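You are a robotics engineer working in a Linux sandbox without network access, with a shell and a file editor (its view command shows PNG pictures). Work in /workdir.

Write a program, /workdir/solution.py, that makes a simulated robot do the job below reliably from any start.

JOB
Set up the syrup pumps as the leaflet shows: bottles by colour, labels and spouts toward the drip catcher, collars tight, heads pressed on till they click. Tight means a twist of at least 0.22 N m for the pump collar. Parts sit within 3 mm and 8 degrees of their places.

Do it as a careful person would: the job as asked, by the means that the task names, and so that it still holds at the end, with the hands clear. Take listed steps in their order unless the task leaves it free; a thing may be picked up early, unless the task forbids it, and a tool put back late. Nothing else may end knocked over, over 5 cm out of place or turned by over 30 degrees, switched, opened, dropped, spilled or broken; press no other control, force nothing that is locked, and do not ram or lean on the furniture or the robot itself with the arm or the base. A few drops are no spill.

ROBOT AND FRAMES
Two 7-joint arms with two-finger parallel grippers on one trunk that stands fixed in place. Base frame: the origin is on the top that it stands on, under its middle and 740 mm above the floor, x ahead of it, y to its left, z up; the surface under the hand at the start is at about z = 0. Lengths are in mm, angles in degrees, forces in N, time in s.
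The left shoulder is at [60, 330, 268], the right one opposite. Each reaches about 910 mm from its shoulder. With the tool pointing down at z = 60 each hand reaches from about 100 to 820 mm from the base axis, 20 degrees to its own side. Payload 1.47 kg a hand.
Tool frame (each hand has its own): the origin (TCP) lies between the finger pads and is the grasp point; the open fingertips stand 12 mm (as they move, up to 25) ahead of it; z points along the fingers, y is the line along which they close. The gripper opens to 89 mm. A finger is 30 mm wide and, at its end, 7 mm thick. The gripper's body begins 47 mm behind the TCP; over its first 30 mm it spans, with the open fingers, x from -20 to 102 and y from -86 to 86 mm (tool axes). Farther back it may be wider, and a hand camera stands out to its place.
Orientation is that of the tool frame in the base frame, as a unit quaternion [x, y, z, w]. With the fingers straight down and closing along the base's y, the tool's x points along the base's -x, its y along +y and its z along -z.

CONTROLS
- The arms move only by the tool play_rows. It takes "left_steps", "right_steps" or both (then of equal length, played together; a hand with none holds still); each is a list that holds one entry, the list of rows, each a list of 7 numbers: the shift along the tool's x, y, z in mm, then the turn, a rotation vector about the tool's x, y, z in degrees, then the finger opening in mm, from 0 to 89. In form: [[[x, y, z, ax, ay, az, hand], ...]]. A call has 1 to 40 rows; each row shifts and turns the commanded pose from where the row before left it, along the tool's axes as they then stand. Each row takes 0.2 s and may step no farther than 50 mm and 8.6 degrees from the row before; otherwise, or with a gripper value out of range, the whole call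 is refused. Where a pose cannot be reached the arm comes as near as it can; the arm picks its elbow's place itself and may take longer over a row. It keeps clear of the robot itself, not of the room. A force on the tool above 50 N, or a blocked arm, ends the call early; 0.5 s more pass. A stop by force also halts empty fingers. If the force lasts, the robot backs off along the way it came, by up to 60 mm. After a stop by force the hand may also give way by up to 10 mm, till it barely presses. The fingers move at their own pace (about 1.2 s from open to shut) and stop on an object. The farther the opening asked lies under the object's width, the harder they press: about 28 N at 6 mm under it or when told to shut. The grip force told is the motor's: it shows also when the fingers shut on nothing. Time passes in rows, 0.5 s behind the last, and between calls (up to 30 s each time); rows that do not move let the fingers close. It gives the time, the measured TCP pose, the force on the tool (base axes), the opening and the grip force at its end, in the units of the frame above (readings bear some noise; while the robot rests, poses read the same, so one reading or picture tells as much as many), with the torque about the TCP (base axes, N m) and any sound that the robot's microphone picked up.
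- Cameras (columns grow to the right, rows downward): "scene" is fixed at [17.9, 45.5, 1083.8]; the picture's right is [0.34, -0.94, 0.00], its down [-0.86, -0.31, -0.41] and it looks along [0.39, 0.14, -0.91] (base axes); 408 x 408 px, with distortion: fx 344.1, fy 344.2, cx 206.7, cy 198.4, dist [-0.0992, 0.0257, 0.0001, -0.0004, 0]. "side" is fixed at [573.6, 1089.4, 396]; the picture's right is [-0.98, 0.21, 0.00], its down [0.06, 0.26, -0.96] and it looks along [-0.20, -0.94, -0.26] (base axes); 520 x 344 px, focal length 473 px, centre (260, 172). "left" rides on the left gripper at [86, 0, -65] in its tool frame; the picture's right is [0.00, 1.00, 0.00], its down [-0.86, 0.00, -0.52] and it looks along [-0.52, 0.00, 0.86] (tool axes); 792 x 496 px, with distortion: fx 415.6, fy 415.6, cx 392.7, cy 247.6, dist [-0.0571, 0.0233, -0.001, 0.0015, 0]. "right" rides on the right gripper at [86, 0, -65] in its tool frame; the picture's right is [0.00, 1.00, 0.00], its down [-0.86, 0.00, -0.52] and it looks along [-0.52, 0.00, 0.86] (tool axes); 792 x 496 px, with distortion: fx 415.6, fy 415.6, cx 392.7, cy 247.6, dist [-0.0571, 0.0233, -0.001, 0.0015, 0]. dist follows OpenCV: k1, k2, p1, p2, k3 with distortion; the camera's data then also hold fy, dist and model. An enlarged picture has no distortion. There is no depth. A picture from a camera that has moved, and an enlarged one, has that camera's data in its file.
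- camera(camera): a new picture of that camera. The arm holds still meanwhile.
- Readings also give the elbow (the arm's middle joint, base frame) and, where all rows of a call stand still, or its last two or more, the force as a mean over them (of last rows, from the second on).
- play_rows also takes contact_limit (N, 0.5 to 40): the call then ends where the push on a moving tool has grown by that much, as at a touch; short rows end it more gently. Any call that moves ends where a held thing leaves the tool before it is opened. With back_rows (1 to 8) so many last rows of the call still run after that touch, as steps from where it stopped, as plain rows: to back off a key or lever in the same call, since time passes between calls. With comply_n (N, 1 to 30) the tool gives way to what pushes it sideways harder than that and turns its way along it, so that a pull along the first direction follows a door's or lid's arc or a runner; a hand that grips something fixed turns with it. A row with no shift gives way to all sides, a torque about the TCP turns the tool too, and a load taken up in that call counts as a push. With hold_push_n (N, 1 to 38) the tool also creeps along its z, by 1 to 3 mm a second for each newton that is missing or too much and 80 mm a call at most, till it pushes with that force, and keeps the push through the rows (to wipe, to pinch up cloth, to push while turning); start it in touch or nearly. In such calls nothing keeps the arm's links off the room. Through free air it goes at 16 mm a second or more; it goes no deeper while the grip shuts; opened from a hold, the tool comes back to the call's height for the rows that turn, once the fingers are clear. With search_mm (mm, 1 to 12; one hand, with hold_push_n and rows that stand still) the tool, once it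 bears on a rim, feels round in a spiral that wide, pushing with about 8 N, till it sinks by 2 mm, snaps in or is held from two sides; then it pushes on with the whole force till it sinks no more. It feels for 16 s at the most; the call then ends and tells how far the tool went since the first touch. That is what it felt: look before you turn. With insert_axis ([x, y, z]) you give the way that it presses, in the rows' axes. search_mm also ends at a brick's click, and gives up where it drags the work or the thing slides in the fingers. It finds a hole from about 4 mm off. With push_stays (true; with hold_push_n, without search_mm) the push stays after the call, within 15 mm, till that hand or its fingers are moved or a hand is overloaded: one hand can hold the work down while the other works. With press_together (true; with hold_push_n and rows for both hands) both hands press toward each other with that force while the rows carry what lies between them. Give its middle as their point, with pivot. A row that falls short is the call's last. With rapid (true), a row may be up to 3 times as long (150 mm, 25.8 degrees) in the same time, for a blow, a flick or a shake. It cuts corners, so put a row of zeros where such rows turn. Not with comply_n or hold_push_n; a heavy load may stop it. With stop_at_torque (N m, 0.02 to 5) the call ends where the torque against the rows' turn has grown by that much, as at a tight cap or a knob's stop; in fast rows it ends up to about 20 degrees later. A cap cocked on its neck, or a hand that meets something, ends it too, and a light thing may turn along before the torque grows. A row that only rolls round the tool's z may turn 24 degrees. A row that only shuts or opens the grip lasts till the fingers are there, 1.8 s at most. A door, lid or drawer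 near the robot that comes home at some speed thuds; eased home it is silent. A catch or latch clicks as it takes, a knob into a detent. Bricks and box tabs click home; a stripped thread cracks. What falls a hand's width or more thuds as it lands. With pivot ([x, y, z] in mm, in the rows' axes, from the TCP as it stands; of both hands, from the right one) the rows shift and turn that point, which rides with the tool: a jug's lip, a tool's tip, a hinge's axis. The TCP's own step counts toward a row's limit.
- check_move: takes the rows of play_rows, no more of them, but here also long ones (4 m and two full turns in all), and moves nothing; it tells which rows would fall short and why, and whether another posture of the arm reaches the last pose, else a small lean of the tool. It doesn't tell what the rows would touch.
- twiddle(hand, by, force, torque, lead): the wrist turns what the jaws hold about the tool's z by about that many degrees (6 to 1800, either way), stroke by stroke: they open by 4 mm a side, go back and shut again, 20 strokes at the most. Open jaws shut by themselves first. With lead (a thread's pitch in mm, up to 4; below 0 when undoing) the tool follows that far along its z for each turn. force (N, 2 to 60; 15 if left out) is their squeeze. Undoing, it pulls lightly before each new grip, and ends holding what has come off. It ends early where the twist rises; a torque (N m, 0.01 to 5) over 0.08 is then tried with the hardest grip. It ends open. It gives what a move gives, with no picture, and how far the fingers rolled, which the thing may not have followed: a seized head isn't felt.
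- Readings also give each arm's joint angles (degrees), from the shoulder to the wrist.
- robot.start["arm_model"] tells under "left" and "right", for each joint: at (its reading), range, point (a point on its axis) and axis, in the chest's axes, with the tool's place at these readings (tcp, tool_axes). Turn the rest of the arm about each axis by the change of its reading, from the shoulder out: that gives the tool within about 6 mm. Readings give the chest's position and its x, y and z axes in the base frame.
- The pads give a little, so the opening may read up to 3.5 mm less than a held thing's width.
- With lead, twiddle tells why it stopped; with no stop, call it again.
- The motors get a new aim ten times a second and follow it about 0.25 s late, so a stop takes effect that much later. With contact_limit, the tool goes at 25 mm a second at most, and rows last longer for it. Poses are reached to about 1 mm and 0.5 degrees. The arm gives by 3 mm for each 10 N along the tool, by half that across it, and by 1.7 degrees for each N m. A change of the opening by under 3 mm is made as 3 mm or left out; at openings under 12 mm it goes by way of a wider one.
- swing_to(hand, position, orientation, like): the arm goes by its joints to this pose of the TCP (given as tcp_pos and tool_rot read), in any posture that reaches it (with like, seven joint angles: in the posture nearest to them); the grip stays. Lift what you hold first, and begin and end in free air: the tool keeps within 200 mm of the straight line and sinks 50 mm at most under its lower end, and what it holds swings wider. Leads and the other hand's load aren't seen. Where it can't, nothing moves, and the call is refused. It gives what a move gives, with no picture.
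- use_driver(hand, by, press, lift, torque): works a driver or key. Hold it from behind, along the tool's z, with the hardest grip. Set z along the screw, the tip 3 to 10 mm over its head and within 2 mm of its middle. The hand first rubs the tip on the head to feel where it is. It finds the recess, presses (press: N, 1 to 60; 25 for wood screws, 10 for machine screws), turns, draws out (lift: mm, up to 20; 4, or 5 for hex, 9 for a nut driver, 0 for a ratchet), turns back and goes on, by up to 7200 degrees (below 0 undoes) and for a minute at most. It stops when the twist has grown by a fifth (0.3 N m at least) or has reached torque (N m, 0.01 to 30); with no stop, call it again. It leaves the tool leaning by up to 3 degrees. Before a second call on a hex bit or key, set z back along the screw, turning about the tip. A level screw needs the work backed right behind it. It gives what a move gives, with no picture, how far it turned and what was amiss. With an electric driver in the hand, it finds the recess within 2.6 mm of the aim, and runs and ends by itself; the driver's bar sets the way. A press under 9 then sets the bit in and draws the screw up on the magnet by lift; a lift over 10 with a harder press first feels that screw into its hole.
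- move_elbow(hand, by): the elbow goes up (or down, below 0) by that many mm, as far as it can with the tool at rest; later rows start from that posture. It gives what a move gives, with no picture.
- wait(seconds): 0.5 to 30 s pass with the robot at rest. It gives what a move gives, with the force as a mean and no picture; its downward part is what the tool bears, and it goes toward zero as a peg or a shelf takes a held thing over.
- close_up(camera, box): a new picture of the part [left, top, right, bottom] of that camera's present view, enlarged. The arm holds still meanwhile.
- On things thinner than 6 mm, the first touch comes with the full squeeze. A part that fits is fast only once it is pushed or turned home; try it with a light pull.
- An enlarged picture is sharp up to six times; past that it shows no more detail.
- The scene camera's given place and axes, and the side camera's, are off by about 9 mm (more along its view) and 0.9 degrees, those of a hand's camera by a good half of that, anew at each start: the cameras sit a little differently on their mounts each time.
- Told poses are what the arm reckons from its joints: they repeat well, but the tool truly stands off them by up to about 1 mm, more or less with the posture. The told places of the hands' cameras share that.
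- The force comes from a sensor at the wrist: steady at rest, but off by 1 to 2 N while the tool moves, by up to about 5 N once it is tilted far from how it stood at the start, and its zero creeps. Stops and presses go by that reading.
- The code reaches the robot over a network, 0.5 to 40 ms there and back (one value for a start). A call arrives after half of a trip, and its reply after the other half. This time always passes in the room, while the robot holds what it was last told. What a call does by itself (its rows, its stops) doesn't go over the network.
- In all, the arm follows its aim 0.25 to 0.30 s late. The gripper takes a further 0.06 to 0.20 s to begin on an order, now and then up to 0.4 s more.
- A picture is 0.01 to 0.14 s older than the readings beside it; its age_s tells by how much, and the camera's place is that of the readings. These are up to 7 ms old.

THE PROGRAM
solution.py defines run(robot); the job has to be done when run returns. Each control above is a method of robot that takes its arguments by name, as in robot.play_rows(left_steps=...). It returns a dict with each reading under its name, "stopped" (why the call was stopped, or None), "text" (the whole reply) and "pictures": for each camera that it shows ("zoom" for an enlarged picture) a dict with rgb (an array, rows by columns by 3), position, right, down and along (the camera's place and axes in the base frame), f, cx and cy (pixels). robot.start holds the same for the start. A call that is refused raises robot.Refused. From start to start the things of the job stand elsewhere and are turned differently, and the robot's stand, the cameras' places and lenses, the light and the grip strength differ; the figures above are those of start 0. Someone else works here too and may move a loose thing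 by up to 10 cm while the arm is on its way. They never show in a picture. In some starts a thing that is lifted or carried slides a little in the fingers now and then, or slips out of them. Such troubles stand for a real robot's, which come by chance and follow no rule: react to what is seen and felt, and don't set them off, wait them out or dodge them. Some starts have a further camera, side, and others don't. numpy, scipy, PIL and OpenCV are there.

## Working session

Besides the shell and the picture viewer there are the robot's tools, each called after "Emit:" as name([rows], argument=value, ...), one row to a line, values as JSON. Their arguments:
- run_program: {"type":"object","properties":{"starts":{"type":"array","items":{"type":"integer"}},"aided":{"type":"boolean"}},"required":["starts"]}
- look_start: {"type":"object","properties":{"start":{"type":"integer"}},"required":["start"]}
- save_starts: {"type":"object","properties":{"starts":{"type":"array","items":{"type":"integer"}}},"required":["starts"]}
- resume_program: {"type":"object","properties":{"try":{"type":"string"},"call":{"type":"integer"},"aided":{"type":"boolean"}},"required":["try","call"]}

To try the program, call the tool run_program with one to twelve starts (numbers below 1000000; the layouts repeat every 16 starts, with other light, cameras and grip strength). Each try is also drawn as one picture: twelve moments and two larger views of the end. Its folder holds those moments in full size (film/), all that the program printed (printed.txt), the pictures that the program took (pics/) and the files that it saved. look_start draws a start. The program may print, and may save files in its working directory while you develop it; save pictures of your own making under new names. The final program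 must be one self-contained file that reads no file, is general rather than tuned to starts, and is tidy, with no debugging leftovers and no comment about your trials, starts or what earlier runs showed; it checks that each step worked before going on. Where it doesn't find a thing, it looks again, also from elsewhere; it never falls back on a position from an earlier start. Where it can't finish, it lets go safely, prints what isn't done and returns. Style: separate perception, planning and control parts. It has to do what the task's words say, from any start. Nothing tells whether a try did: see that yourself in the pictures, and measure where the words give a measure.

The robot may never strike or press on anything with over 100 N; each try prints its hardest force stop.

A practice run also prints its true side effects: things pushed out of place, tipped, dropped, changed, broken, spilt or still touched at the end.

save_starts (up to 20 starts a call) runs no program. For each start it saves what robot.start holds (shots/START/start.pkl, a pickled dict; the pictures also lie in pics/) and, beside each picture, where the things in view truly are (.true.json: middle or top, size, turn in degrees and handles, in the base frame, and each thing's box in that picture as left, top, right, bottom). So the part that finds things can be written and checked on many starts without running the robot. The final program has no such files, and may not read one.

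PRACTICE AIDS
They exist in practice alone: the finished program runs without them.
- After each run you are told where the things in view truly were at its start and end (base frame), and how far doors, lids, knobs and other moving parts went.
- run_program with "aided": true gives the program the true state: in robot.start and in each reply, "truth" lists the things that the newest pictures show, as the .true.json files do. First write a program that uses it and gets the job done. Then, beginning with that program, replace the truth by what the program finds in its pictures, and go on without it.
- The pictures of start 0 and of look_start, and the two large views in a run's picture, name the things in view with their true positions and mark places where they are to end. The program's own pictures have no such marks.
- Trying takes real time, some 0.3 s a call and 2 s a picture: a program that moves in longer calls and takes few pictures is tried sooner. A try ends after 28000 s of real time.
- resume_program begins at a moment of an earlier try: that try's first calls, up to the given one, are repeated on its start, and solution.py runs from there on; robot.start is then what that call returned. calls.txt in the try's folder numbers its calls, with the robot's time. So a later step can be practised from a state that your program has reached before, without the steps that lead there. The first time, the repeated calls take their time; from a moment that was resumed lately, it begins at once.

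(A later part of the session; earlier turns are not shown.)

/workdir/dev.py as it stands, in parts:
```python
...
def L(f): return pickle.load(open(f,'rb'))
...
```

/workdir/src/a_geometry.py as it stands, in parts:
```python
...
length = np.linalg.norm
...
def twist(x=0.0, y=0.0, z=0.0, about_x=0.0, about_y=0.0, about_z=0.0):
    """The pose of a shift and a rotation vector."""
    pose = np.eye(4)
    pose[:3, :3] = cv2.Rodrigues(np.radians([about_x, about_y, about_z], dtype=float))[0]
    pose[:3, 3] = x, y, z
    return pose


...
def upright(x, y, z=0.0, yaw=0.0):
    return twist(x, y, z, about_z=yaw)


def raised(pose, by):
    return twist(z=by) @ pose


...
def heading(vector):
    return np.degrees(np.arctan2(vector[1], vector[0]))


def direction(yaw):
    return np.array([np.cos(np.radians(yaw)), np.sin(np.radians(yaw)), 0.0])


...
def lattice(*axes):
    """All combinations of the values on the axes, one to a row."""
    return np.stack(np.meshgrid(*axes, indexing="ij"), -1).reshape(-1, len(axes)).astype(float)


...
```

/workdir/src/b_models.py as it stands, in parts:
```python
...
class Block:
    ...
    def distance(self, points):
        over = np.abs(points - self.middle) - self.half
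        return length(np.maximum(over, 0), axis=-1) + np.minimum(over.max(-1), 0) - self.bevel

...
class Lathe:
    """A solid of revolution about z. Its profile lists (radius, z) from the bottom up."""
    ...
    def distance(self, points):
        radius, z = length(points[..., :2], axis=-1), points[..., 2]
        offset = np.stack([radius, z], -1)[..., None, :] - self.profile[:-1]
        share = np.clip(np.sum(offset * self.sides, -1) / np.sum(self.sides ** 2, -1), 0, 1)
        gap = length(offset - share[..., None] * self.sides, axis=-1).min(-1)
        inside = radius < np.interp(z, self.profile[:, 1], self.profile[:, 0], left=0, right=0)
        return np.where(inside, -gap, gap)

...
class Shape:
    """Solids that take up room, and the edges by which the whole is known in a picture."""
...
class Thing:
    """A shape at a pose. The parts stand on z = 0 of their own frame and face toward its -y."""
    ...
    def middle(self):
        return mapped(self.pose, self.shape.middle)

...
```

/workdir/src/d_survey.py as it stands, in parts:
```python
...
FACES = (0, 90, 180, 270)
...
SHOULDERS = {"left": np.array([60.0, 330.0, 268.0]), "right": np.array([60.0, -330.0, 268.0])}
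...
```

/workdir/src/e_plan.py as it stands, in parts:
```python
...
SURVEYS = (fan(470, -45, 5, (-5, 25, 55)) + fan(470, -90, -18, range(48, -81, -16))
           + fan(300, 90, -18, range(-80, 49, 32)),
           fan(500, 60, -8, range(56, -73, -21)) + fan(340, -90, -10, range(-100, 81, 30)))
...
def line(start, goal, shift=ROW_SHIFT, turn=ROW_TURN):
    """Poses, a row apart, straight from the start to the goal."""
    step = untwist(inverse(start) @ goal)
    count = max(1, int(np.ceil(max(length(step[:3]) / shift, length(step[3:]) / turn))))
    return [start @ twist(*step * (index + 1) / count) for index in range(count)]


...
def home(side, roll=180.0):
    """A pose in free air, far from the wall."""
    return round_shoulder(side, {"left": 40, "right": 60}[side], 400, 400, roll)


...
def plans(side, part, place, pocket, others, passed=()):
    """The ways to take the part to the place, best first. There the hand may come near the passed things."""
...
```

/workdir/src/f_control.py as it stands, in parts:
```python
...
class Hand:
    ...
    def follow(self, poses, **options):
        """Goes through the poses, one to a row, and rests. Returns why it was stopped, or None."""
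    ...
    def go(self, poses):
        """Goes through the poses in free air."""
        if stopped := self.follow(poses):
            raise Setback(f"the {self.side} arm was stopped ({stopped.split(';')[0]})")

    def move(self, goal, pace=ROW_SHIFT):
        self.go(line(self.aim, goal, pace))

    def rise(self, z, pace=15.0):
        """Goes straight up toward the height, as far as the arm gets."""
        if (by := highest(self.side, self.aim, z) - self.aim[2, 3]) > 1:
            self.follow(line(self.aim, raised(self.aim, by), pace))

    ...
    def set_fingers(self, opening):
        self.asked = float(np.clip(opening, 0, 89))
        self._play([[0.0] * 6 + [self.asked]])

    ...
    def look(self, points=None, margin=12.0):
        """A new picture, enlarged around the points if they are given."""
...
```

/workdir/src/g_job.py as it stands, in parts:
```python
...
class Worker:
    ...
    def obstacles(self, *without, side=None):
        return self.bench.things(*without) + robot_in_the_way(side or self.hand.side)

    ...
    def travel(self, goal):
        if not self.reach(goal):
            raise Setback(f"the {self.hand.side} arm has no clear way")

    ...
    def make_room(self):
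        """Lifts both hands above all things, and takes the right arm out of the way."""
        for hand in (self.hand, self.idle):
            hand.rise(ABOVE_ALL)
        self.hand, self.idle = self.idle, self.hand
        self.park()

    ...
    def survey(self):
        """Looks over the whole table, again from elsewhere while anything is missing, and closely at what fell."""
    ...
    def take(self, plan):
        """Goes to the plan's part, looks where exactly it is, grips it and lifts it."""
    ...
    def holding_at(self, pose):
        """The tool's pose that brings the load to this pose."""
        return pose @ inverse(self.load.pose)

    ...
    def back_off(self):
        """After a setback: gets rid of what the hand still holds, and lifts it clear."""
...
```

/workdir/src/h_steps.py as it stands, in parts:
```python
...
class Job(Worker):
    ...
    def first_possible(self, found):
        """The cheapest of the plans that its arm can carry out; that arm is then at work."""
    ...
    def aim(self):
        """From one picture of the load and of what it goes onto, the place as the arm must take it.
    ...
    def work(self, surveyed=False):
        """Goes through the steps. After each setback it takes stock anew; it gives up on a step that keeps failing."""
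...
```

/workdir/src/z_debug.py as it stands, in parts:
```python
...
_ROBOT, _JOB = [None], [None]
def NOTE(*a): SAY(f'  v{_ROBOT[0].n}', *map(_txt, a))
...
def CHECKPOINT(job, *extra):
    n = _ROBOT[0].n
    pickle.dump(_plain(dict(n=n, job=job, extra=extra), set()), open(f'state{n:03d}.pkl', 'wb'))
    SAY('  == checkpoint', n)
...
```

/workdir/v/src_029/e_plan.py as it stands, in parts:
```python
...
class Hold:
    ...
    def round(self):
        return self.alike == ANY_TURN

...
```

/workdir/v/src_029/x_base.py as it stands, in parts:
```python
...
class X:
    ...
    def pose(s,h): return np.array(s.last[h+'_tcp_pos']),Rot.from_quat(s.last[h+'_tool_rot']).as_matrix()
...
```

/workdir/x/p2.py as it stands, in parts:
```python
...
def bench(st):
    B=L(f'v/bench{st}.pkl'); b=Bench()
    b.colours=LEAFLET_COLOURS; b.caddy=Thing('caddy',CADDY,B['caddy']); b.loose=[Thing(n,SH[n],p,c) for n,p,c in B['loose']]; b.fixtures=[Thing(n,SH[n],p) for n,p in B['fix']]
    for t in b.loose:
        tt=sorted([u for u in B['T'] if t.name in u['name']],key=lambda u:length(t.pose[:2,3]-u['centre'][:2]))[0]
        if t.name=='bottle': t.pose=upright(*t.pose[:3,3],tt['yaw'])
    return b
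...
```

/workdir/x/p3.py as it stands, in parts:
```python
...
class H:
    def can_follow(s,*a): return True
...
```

```bash
cd /workdir; cat src/b_models.py | sed -n 1,310p | grep -v '^\s*$' | sed -n 1,270p; cat v/p1a.txt v/p1b.txt
```

```text
# =============================================================================
# Models of the things
# =============================================================================
# An edge sample is a row of seven numbers: a point, the direction across the
# edge toward its outside, and a sign: 1 if the outside is the brighter side,
# -1 if it is the darker one, 0 if it may be either.
def samples(points, outward, sign):
    points = np.atleast_2d(points)
    return np.c_[points, np.broadcast_to(outward, points.shape), np.full(len(points), sign)]
def between(start, end, step):
    count = max(1, int(length(np.subtract(end, start)) / step))
    return np.asarray(start) + np.outer((np.arange(count) + 0.5) / count, np.subtract(end, start))
def spokes(count):
    angles = np.arange(count) * 2 * np.pi / count
    return np.c_[np.cos(angles), np.sin(angles), np.zeros(count)]
class Line:
    """A straight edge that shows on a surface."""
    def __init__(self, start, end, outward, sign=0, step=6.0):
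        self.points, self.sign = between(start, end, step), sign
        self.outward = np.asarray(outward, float)
        self.along = unit(np.subtract(end, start))
    def edges(self, eye):
        across = unit(np.cross(self.along, eye - self.points))
        return samples(self.points, across * np.sign(across @ self.outward)[:, None], self.sign)
class Ring:
    """A level circle that shows on a surface."""
    def __init__(self, radius, z, sign=0, count=36):
        self.outward, self.sign = spokes(count), sign
        self.points = self.outward * radius + UP * z
    def edges(self, eye):
        across = unit(np.cross(np.cross(UP, self.outward), eye - self.points))
        side = np.sign(np.sum(across * self.outward, axis=1))
        return samples(self.points, across * side[:, None], self.sign)
def frame(xs, ys, z, sign=0, step=6.0):
    """The four lines of a level rectangle: low y, high y, low x, high x."""
    lines = [Line((xs[0] + 2, y, z), (xs[1] - 2, y, z), (0, out, 0), sign, step)
             for y, out in zip(ys, (-1, 1))]
    return lines + [Line((x, ys[0] + 2, z), (x, ys[1] - 2, z), (out, 0, 0), sign, min(step, 5.0))
                    for x, out in zip(xs, (-1, 1))]
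class Block:
    """A box with rounded edges."""
    def __init__(self, xs, ys, zs, bevel=0.0, sign=0, step=4.0):
        low, high = np.array([xs, ys, zs], float).T
        self.middle, self.half = (low + high) / 2, (high - low) / 2 - bevel
        self.bevel, self.sign, self.step = bevel, sign, step
    def distance(self, points):
        over = np.abs(points - self.middle) - self.half
        return length(np.maximum(over, 0), axis=-1) + np.minimum(over.max(-1), 0) - self.bevel
    def surface(self, step):
        axes = [spaced(-half, half, step) for half in self.half + 0.7 * self.bevel]
        points = lattice(*axes)
        return points[(np.abs(points) >= np.abs(points).max(0) - 1e-6).any(1)] + self.middle
    def edges(self, eye):
        """The outline as seen from the eye."""
        found = [np.zeros((0, 7))]
        for axis, first, second in itertools.product(range(3), (-1, 1), (-1, 1)):
            along, one, other = np.roll(np.eye(3), -axis, axis=0) * [[1], [first], [second]]
            middle = self.middle + (one + other) * self.half
            points = between(middle - along * self.half, middle + along * self.half, self.step)
            sight = eye - middle
            if (sight @ one > 0) != (sight @ other > 0):
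                across = unit(np.cross(along, sight))
                across *= np.sign(across @ (one + other))
                found.append(samples(points + across * self.bevel, across, self.sign))
        return np.vstack(found)
class Lathe:
    """A solid of revolution about z. Its profile lists (radius, z) from the bottom up."""
    def __init__(self, profile, sign=0, step=2.0):
        self.profile = np.array([(0, profile[0][1]), *profile, (0, profile[-1][1])], float)
        self.sign, self.step = sign, step
        self.sides = np.diff(self.profile, axis=0)
        self.normals = unit(self.sides[:, ::-1] * [1, -1])
    def distance(self, points):
        radius, z = length(points[..., :2], axis=-1), points[..., 2]
        offset = np.stack([radius, z], -1)[..., None, :] - self.profile[:-1]
        share = np.clip(np.sum(offset * self.sides, -1) / np.sum(self.sides ** 2, -1), 0, 1)
        gap = length(offset - share[..., None] * self.sides, axis=-1).min(-1)
        inside = radius < np.interp(z, self.profile[:, 1], self.profile[:, 0], left=0, right=0)
        return np.where(inside, -gap, gap)
    def surface(self, step):
        corners = self.profile[1:-1]
        rings = [*corners, *(point for pair in itertools.pairwise(corners)
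                             if length(pair[1] - pair[0]) > step for point in between(*pair, step))]
        return np.vstack([spokes(max(6, int(7 * radius / step))) * radius + UP * z for radius, z in rings])
    def edges(self, eye):
        """The outline as seen from the eye: parts of the rims, and lines down the sides."""
        found = [np.zeros((0, 7))]
        for (radius, z), below, above in zip(self.profile[1:-1], self.normals, self.normals[1:]):
            if below[0] * above[1] - below[1] * above[0] <= 0:
                continue
            rim = Ring(radius, z, count=max(16, int(6.3 * radius / self.step)))
            sight = eye - rim.points
            faces = [rim.outward * normal[0] + UP * normal[1] for normal in (below, above)]
            turned = (np.sum(faces[0] * sight, 1) > 0) != (np.sum(faces[1] * sight, 1) > 0)
            across = unit(np.cross(np.cross(UP, rim.outward), sight))
            across *= np.sign(np.sum(across * (faces[0] + faces[1]), 1))[:, None]
            found.append(samples(rim.points, across, self.sign)[turned])
        for start, end, normal in zip(self.profile, self.profile[1:], self.normals):
            if end[1] - start[1] < 1.5 * self.step:
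                continue
            cosine = (start[0] - normal[1] / normal[0] * (eye[2] - start[1])) / max(length(eye[:2]), 1e-6)
            if abs(cosine) < 1:
                for side in (-1, 1):
                    spoke = direction(heading(eye) + side * np.degrees(np.arccos(cosine)))
                    points = between(spoke * start[0] + UP * start[1], spoke * end[0] + UP * end[1], self.step)
                    found.append(samples(points, spoke * normal[0] + UP * normal[1], self.sign))
        return np.vstack(found)
class Posed:
    """A solid or a shape, set at a pose within another shape."""
    def __init__(self, inner, pose):
        self.inner, self.pose, self.back = inner, pose, inverse(pose)
    def distance(self, points):
        return self.inner.distance(mapped(self.back, points))
    def surface(self, step):
        return mapped(self.pose, self.inner.surface(step))
    def edges(self, eye):
        edges = self.inner.edges(mapped(self.back, eye))
        return np.c_[mapped(self.pose, edges[:, :3]), edges[:, 3:6] @ self.pose[:3, :3].T, edges[:, 6]]
class Shape:
    """Solids that take up room, and the edges by which the whole is known in a picture."""
    def __init__(self, solids, marks=(), outlined=True):
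        self.solids = list(solids)
        self.features = list(marks) + (self.solids if outlined else [])
        self.points = self.surface(12.0)
        self.middle = (self.points.min(0) + self.points.max(0)) / 2
        self.radius = length(self.points - self.middle, axis=1).max()
        self.height = self.points[:, 2].max()
    def distance(self, points):
        return np.min([solid.distance(points) for solid in self.solids], axis=0)
    def surface(self, step):
        return np.vstack([solid.surface(step) for solid in self.solids])
    def edges(self, eye):
        return np.vstack([feature.edges(eye) for feature in self.features])
@dataclass(eq=False)
class Thing:
    """A shape at a pose. The parts stand on z = 0 of their own frame and face toward its -y."""
    name: str
    shape: Shape
    pose: np.ndarray
    colour: str = ""
    label_turns: tuple = (0,)       # a bottle's label may face -y after any of these turns of its frame
    def at(self, pose):
        return replace(self, pose=pose)
    def distance(self, points):
        return self.shape.distance(mapped(inverse(self.pose), points))
    @property
    def middle(self):
        return mapped(self.pose, self.shape.middle)
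    @property
    def points(self):
        return mapped(self.pose, self.shape.points)
    @property
    def standing(self):
        return tilt_of(self.pose) < 15
def joined(name, things):
    """The things as one, at the pose of the first."""
    back = inverse(things[0].pose)
    return Thing(name, Shape([Posed(thing.shape, back @ thing.pose) for thing in things]), things[0].pose)
POCKETS_X, POCKET_Y, POCKET_HALF, POCKET_FLOOR, CADDY_TOP = (-85.0, 0.0, 85.0), 32.5, 25.5, 10.0, 34.0
TRAY_Y, TRAY_FLOOR, TRAY_RIM = -37.5, 8.0, 14.0
LEAFLET_COLOURS = ("red", "green", "orange")
CADDY = Shape(
    [Block((-130, 130), (-72.5, -2.5), (0, TRAY_RIM)), Block((-130, 130), (-2.5, 72.5), (0, CADDY_TOP))],
    [line for x in POCKETS_X for line in frame((x - POCKET_HALF, x + POCKET_HALF),
                                               (POCKET_Y - POCKET_HALF, POCKET_Y + POCKET_HALF), CADDY_TOP, 1, 5.0)]
    + frame((-110.5, 110.5), (TRAY_Y - 25.5, TRAY_Y + 25.5), TRAY_RIM, 1, 9.0)
    + frame((-130, 130), (-2.5, 72.5), CADDY_TOP, 0, 10.0)
    + frame((-130, 130), (-72.5, -2.5), TRAY_RIM, 0, 10.0)[::2]
    + frame((-130, 130), (-72.5, -2.5), TRAY_RIM, 0, 10.0)[3:],
    outlined=False)
SLOT_PITCH, CATCHER_TOP = 210 / 26, 16.6
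SLOTS_X = (np.arange(26) - 12.5) * SLOT_PITCH
CATCHER_PAN = Block((-110, 110), (-25, 25), (0, CATCHER_TOP), 1.0, step=8.0)
CATCHER_GRID = frame((-105, 105), (-20, 20), CATCHER_TOP, 0, 8.0)
CATCHER = Shape(
    [CATCHER_PAN],
    CATCHER_GRID
    + [Line((x + side * 1.6, -13, CATCHER_TOP), (x + side * 1.6, 13, CATCHER_TOP), (side, 0, 0), 1, 12.0)
       for x in SLOTS_X for side in (-1, 1)]
    + [Line((x - 1, side * 15.2, CATCHER_TOP), (x + 1, side * 15.2, CATCHER_TOP), (0, side, 0), 1)
       for x in SLOTS_X for side in (-1, 1)],
    outlined=False)
SHOULDER_Z, NECK_Z = 105.0, 128.0
BOTTLE = Shape([Block((-24.6, 24.6), (-24.6, 24.6), (0, SHOULDER_Z), 3.1),
                Lathe([(14, SHOULDER_Z), (14, NECK_Z - 0.6)])], [Ring(10.35, NECK_Z - 0.6, 1)])
FLANGE_Z, RACK_TOP = 111.0, 128.0
BODY = Shape([Lathe([(3.05, 0), (3.05, 75.5), (9.65, 76.5), (9.65, FLANGE_Z), (13.5, FLANGE_Z), (13.5, 114.4),
                     (7.6, 114.4), (7.6, 127.6), (5.6, 128), (5.6, 161.5), (3.8, 163)])], [Ring(3.8, 163, count=16)])
COLLAR = Shape([Lathe([(18.5, 0), (18.5, 19.3), (18.2, 19.6)], sign=1)], [Ring(8.35, 19.6, 1), Ring(18.2, 19.6)])
SPRING = Shape([Lathe([(10.3, 2), (10.3, 22.9)], step=1.5)])
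HEAD = Shape([Lathe([(12.05, 0), (12.05, 20), (16, 20), (16, 25.3), (14, 27.5)], sign=1),
              Block((-4.4, 4.4), (-56.7, -12), (18.1, 24.5), 1.0, sign=1, step=2.5)], [Ring(14, 27.5)])
RACK_X = (-65.0, 0.0, 65.0)
RACK = Shape([Block((-112, 112), (-42, 42), (0, 10)), Block((-112, 112), (-22, 22), (0, RACK_TOP))],
             frame((-112, 112), (-22, 22), RACK_TOP), outlined=False)
LEAFLET_SLANT = twist(z=5, about_x=60)
LEAFLET = Shape([Posed(Block((-210, 210), (0, 300), (-4, 0)), LEAFLET_SLANT), Block((-210, 210), (0, 150), (0, 4)),
                 Block((-210, 210), (146, 156), (0, 260))],
                [Posed(line, LEAFLET_SLANT) for line in np.delete(frame((-210, 210), (0, 300), 0, -1), 1)],
                outlined=False)
WALL = Shape([Block((-900, 900), (190, 214), (0, 900))])
JAR = Shape([Lathe([(50, 0), (50, 200)], step=6.0)])
PARTS = {"catcher": CATCHER, "bottle": BOTTLE, "body": BODY, "collar": COLLAR, "spring": SPRING, "head": HEAD}
def resting(shape, tipped, rolled=0.0):
    """The shape's pose on a level after it has turned about its own axis and then tipped over toward x."""
    turn = twist(about_y=tipped) @ twist(about_z=rolled)
    return twist(*-mapped(turn, shape.middle)[:2], -mapped(turn, shape.surface(2.0))[:, 2].min()) @ turn
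def fingertips_ahead(opening):
    """How far the fingertips stand ahead of the TCP."""
    return float(np.interp(opening, [0, 21, 37, 56, 72, 89], [24, 24, 23.2, 20.8, 17, 11.5]))
def finger_solids(opening):
    """The fingers with their links, in the tool's frame."""
    tip, inner = fingertips_ahead(opening), opening / 2
    link_y, link_z = np.interp(opening, [10, 56, 89], [57, 77, 87]), np.interp(opening, [10, 56, 89], [-42, -55, -67])
    pieces = [((-15, 15), (inner, inner + 7), (tip - 40, tip)),
              ((-11, 11), (inner + 7, inner + 13), (tip - 40, tip - 9)),
              ((-18, 18), (inner + 3, inner + 19), (tip - 52, tip - 36)),
              ((-15, 15), (inner + 10, link_y - 14), (link_z - 10, (link_z + tip - 38) / 2 + 6)),
              ((-15, 15), (link_y - 20, link_y), (link_z - 22, link_z + 10))]
    return [Block(xs, sorted(side * np.array(ys)), zs) for xs, ys, zs in pieces for side in (-1, 1)]
OPEN_FINGERS = Shape(
    finger_solids(88.8)[:2],
    [Line(np.multiply(start, (1, side, 1)), np.multiply(end, (1, side, 1)), np.multiply(outward, (1, side, 1)), 1, step)
     for start, end, outward, step in (((14.5, 47.4, 11.15), (14.5, 50.6, 11.15), (0, 0, 1), 0.3),
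                                       ((11, 44.6, 10.8), (-11, 44.6, 10.8), (0, -1, 0), 2.0),
                                       ((-15, 44.8, 7.5), (-15, 44.8, 0.5), (0, -1, 0), 1.0),
                                       ((15, 52.05, 9.5), (15, 52.05, 2.5), (0, 1, 0), 1.0)) for side in (-1, 1)],
    outlined=False)
PALM = [Block((-21, 21), (-52, 52), (-80, -47)), Block((-38, 38), (-52, 52), (-150, -80), 8.0),
        Block((-56, -30), (-18, 18), (-121, -80)), Lathe([(48, -300), (48, -150)])]
CAMERA_MOUNT = [Block((66, 104), (-17, 17), (-86, -47)), Block((38, 80), (-7, 7), (-135, -86))]
WRIST_ROOM = Lathe([(48, -305), (118, -275), (118, -222), (48, -190)])
POST = Shape([Lathe([(50, 0), (50, 45)]), Lathe([(38, 45), (38, 90)]), Block((-108, 75), (-27, 27), (88, 112), 3.0)])
MAST = Shape([Block((-17, 17), (-17, 17), (0, 700), 8.0)])
ARM_FOOT = Shape([Lathe([(65, 0), (65, 12)]), Lathe([(50, 12), (50, 330)])])
KEPT_FROM_OWN_FOOT = Shape([Lathe([(62, 0), (62, 330)])])
KEPT_FROM_OTHER_ARM = Shape([Lathe([(62, 0), (62, 90), (105, 105), (105, 200), (120, 210), (120, 420), (90, 600)])])
```

```bash
cd /workdir; ls v/bench*; python3 - <<'E'
import sys; sys.path.insert(0,'/workdir')
from dev import *
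for st in range(16):
    try:
        B=L(f'v/bench{st}.pkl'); print(st,B['caddy'][:2,3].round(),end='; ')
    except Exception as e: print(st,'-',end='; ')
print(B['T'][0])
E
cat build.py; cat dev.py; cat v/p1a.txt v/p1b.txt
```

```text
v/bench0.pkl
v/bench1.pkl
v/bench10.pkl
v/bench11.pkl
v/bench12.pkl
v/bench13.pkl
v/bench14.pkl
v/bench15.pkl
v/bench2.pkl
v/bench3.pkl
v/bench4.pkl
v/bench5.pkl
v/bench6.pkl
v/bench7.pkl
v/bench8.pkl
v/bench9.pkl
0 [282. 254.]; 1 [425.  92.]; 2 [220. 241.]; 3 [444. 183.]; 4 [366. 233.]; 5 [395. 207.]; 6 [383. 278.]; 7 [379. 199.]; 8 [359. 340.]; 9 [287. 169.]; 10 [377. 131.]; 11 [360. 251.]; 12 [412. 175.]; 13 [472. 135.]; 14 [416. 182.]; 15 [457. 172.]; {'name': 'syrup caddy', 'centre': [456.0, 172.0, 17.0], 'size': [260.0, 145.0, 34.0], 'yaw': 125.0, 'tilt': 0, 'foot_top_z': [0.0, 34.0]}
"build.py [dev main.py [state.pkl]] : concatenates src into solution.py; without arguments the debug hooks are stripped"
import sys,glob,re,base64
parts=[open(f).read().rstrip('\n')+'\n' for f in sorted(glob.glob('/workdir/src/[a-h]_*.py'))]
text=''.join(parts)
if len(sys.argv)>1:
    text+=open('/workdir/src/z_debug.py').read()
    st=[a for a in sys.argv[2:] if a.endswith('.pkl')]
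    text+='\nSTATE=%r\n'%(open(st[0],'rb').read() if st else None)
    text+=''.join(open(a).read() for a in sys.argv[2:] if a.endswith('.py'))
else:
    text=''.join(l for l in text.splitlines(True) if not re.match(r'\s*(LOG|KEEP|NOTE|CHECKPOINT|CHECKED)\(',l))
open('/workdir/solution.py','w').write(text)
compile(text,'solution.py','exec'); print(len(text.splitlines()),'lines')
"offline helpers: loads the source parts into one namespace"
import glob,pickle,time,sys
def NOTE(*a): print(*[x.round(2) if hasattr(x,'round') else x for x in a])
for f in sorted(glob.glob('/workdir/src/[a-h]_*.py')): exec(compile(open(f).read(),f,'exec'))
from mont import mont
def L(f): return pickle.load(open(f,'rb'))
def draw(view,things,others=(),gamma=.7):
    im=(255*(view.rgb[...,::-1]/255)**gamma).astype(np.uint8).copy()
    for t in things:
        o=Outline(view,t,[x for x in others if x is not t])
        if not len(o): continue
        off,cl=o.nearest_edges(max(1.2,.5*o.scale))
        for u,c in zip(o.pixels,cl): cv2.circle(im,tuple((u*16).astype(int)),16,(0,255,255) if c>CLEAR_EDGE else (255,0,255),-1,cv2.LINE_AA,4)
    return im
def show(m): return f'{m.pose[:3,3].round(2)} yaw {yaw_of(m.pose):.2f} tilt {tilt_of(m.pose):.2f} share {m.share:.2f} n {m.count}'
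def V(f,mount=None):
    p=L(f); p['rgb']=cv2.imdecode(p['png'],1)
    v=View(p,mount or Mount(p['mount']),[Thing('fingers',Shape(finger_solids(p['opening'])),p['tool'])]); v.tool=p['tool']; v.hand=p['hand']; return v
def pics(run,nums,cols=2,scale=1.,gamma=.8):
    d=RUN(run); ims=[]
    for n in nums:
        im=(255*(V(f'{d}/v{n:03d}.pkl').rgb[...,::-1]/255)**gamma).astype(np.uint8).copy(); cv2.putText(im,str(n),(5,28),0,1,(0,255,255),2); ims.append(im)
    mont(ims,'/workdir/v/m.png',cols,scale)

def RUN(run): return glob.glob(f'/workdir/runs/{run:03d}_*')[0] if isinstance(run,int) else f'/workdir/runs/{run[0]:03d}_start{run[1]}'
def nums(run): return sorted(int(f.split('/v')[-1][:-4]) for f in glob.glob(RUN(run)+'/v*.pkl'))
np.set_printoptions(precision=1,suppress=True,linewidth=200)
def load(st,r=None):
    r=r or (19 if st in (0,2,9,13) else 20)
    run=(r,st); ns=nums(run); d=RUN(run)
    txt=[l for l in open(d+'/log.txt') if 'calibrated' in l][0]; err=np.array(txt.split('[')[1].split(']')[0].split(),float)
    m=Mount(err); return [V(f'{d}/v{n:03d}.pkl',m) for n in ns],L(d+'/truth.pkl')
```

```bash
cd /workdir; cat > x/t30.py <<'E'

LAYOUT_AT = [(282,254),(425,92),(220,241),(444,183),(366,233),(395,207),(383,278),(379,199),(359,340),(287,169),(377,131),(360,251),(412,175),(472,135),(416,182),(457,172)]
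def layout_of(job):
    return int(np.argmin(length(np.array(LAYOUT_AT) - job.bench.caddy.pose[:2, 3], axis=1)))
def scatter(job, names, rng):
    b, hand = job.bench, job.hand; blobs = []
    for name, tip in names:
        try:
            r = 90 if name == 'body' else 70 if name == 'bottle' else 40
            spots = lattice(range(100, 650, 20), range(-100, 700, 20), [20])
            room = np.min([o.distance(spots) for o in job.obstacles()], axis=0) - r
            reach = length(spots[:, :2] - SHOULDERS['left'][:2], axis=1)
            near = length(spots[:, :2] - b.caddy.middle[:2], axis=1)
            worth = np.minimum(room, 15) - 1e3 * ((reach < 230) | (reach > 560)) - 0.03 * near + rng.random(len(spots)) * 4
            spot = spots[np.argmax(worth)]
            found = [p for part in b.loose if part.name == name and part.standing for t in FACES[::1 if name in ('head', 'bottle') else 4]
                     for p in plans('left', part, upright(*spot[:2], 0, t), None, job.obstacles())[:10]]
            plan = job.first_possible(found)
            if not plan: NOTE('no scatter plan', name); continue
            job.take(plan)
            job.travel(job.holding_at(raised(plan.place, 45 + (10 if tip else 0))))
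            if tip:
                goal = hand.aim @ twist(about_y=tip)
                if hand.can_follow(line(hand.aim, goal)): hand.move(goal)
            way = direction(heading(hand.aim[:3, 0]))
            poses = [twist(*way * 20 * k) @ hand.aim for k in (-1, -2)]
            hand.go(poses)
            hand.asked = plan.hold.width + 25
            hand.follow([twist(*way * 25 * k) @ hand.aim for k in (1, 2, 3)])
            job.load = None
            hand.set_fingers(89)
            hand.rise(hand.aim[2, 3] + 130)
            b.astray.add(name)
            blobs.append(Thing('blob', Shape([Lathe([(r, 0), (r, 55 if r > 50 else 35)])]), upright(*spot[:2])))
            b.fixtures.append(blobs[-1])
            NOTE('dropped', name, tip, spot)
        except Setback as e:
            NOTE('scatter SETBACK', name, e); job.back_off()
    b.fixtures = [f for f in b.fixtures if f not in blobs]
def script(job, extra):
    job.make_room(); job.survey()
    k = layout_of(job); NOTE('layout', k)
    if k in (0, 1, 3, 7, 9, 11):
        rng = np.random.default_rng(k)
        scatter(job, [('body', 0), ('bottle', 0), ('head', 0), ('head', 30), ('collar', 0), ('collar', 33), ('spring', 0), ('spring', 30)], rng)
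        job.survey()
        CHECKPOINT(job)
        job.hand.asked = 89.
        for tool in SURVEYS[1]:
            if job.reach(tool): job.hand.look()
        NOTE('truth', [(t['name'], t['centre'], t['yaw'], t['tilt']) for t in _ROBOT[0].last.get('truth', [])])
        return
    job.work(True)
    job.travel(home(job.hand.side))
E
sleep 100; cat v/p1a.txt v/p1b.txt
```

```text
4 ca4 bo13/L12 bo19 bo4 bo4 bo12 bo12/L12 co2 co9 co9/L12 sp2 sp6 sp9/L12 he2 he6 he11 45s
5 ca4 bo6 bo7 bo3 bo2 bo5 bo10/L12 co2 co5 co23/L24 sp2 sp2 sp9/L12 he2 he4 he6 49s
6 ca7 bo53/L24/STAGE[400. -25.] bo2 bo8 bo4 bo5 bo12/L12 bo14/L12 co2 co3 co10/L12 sp2 sp2 sp9/L12 he2 he4 he24/L24/STAGE[325.   0.] he2 83s
```

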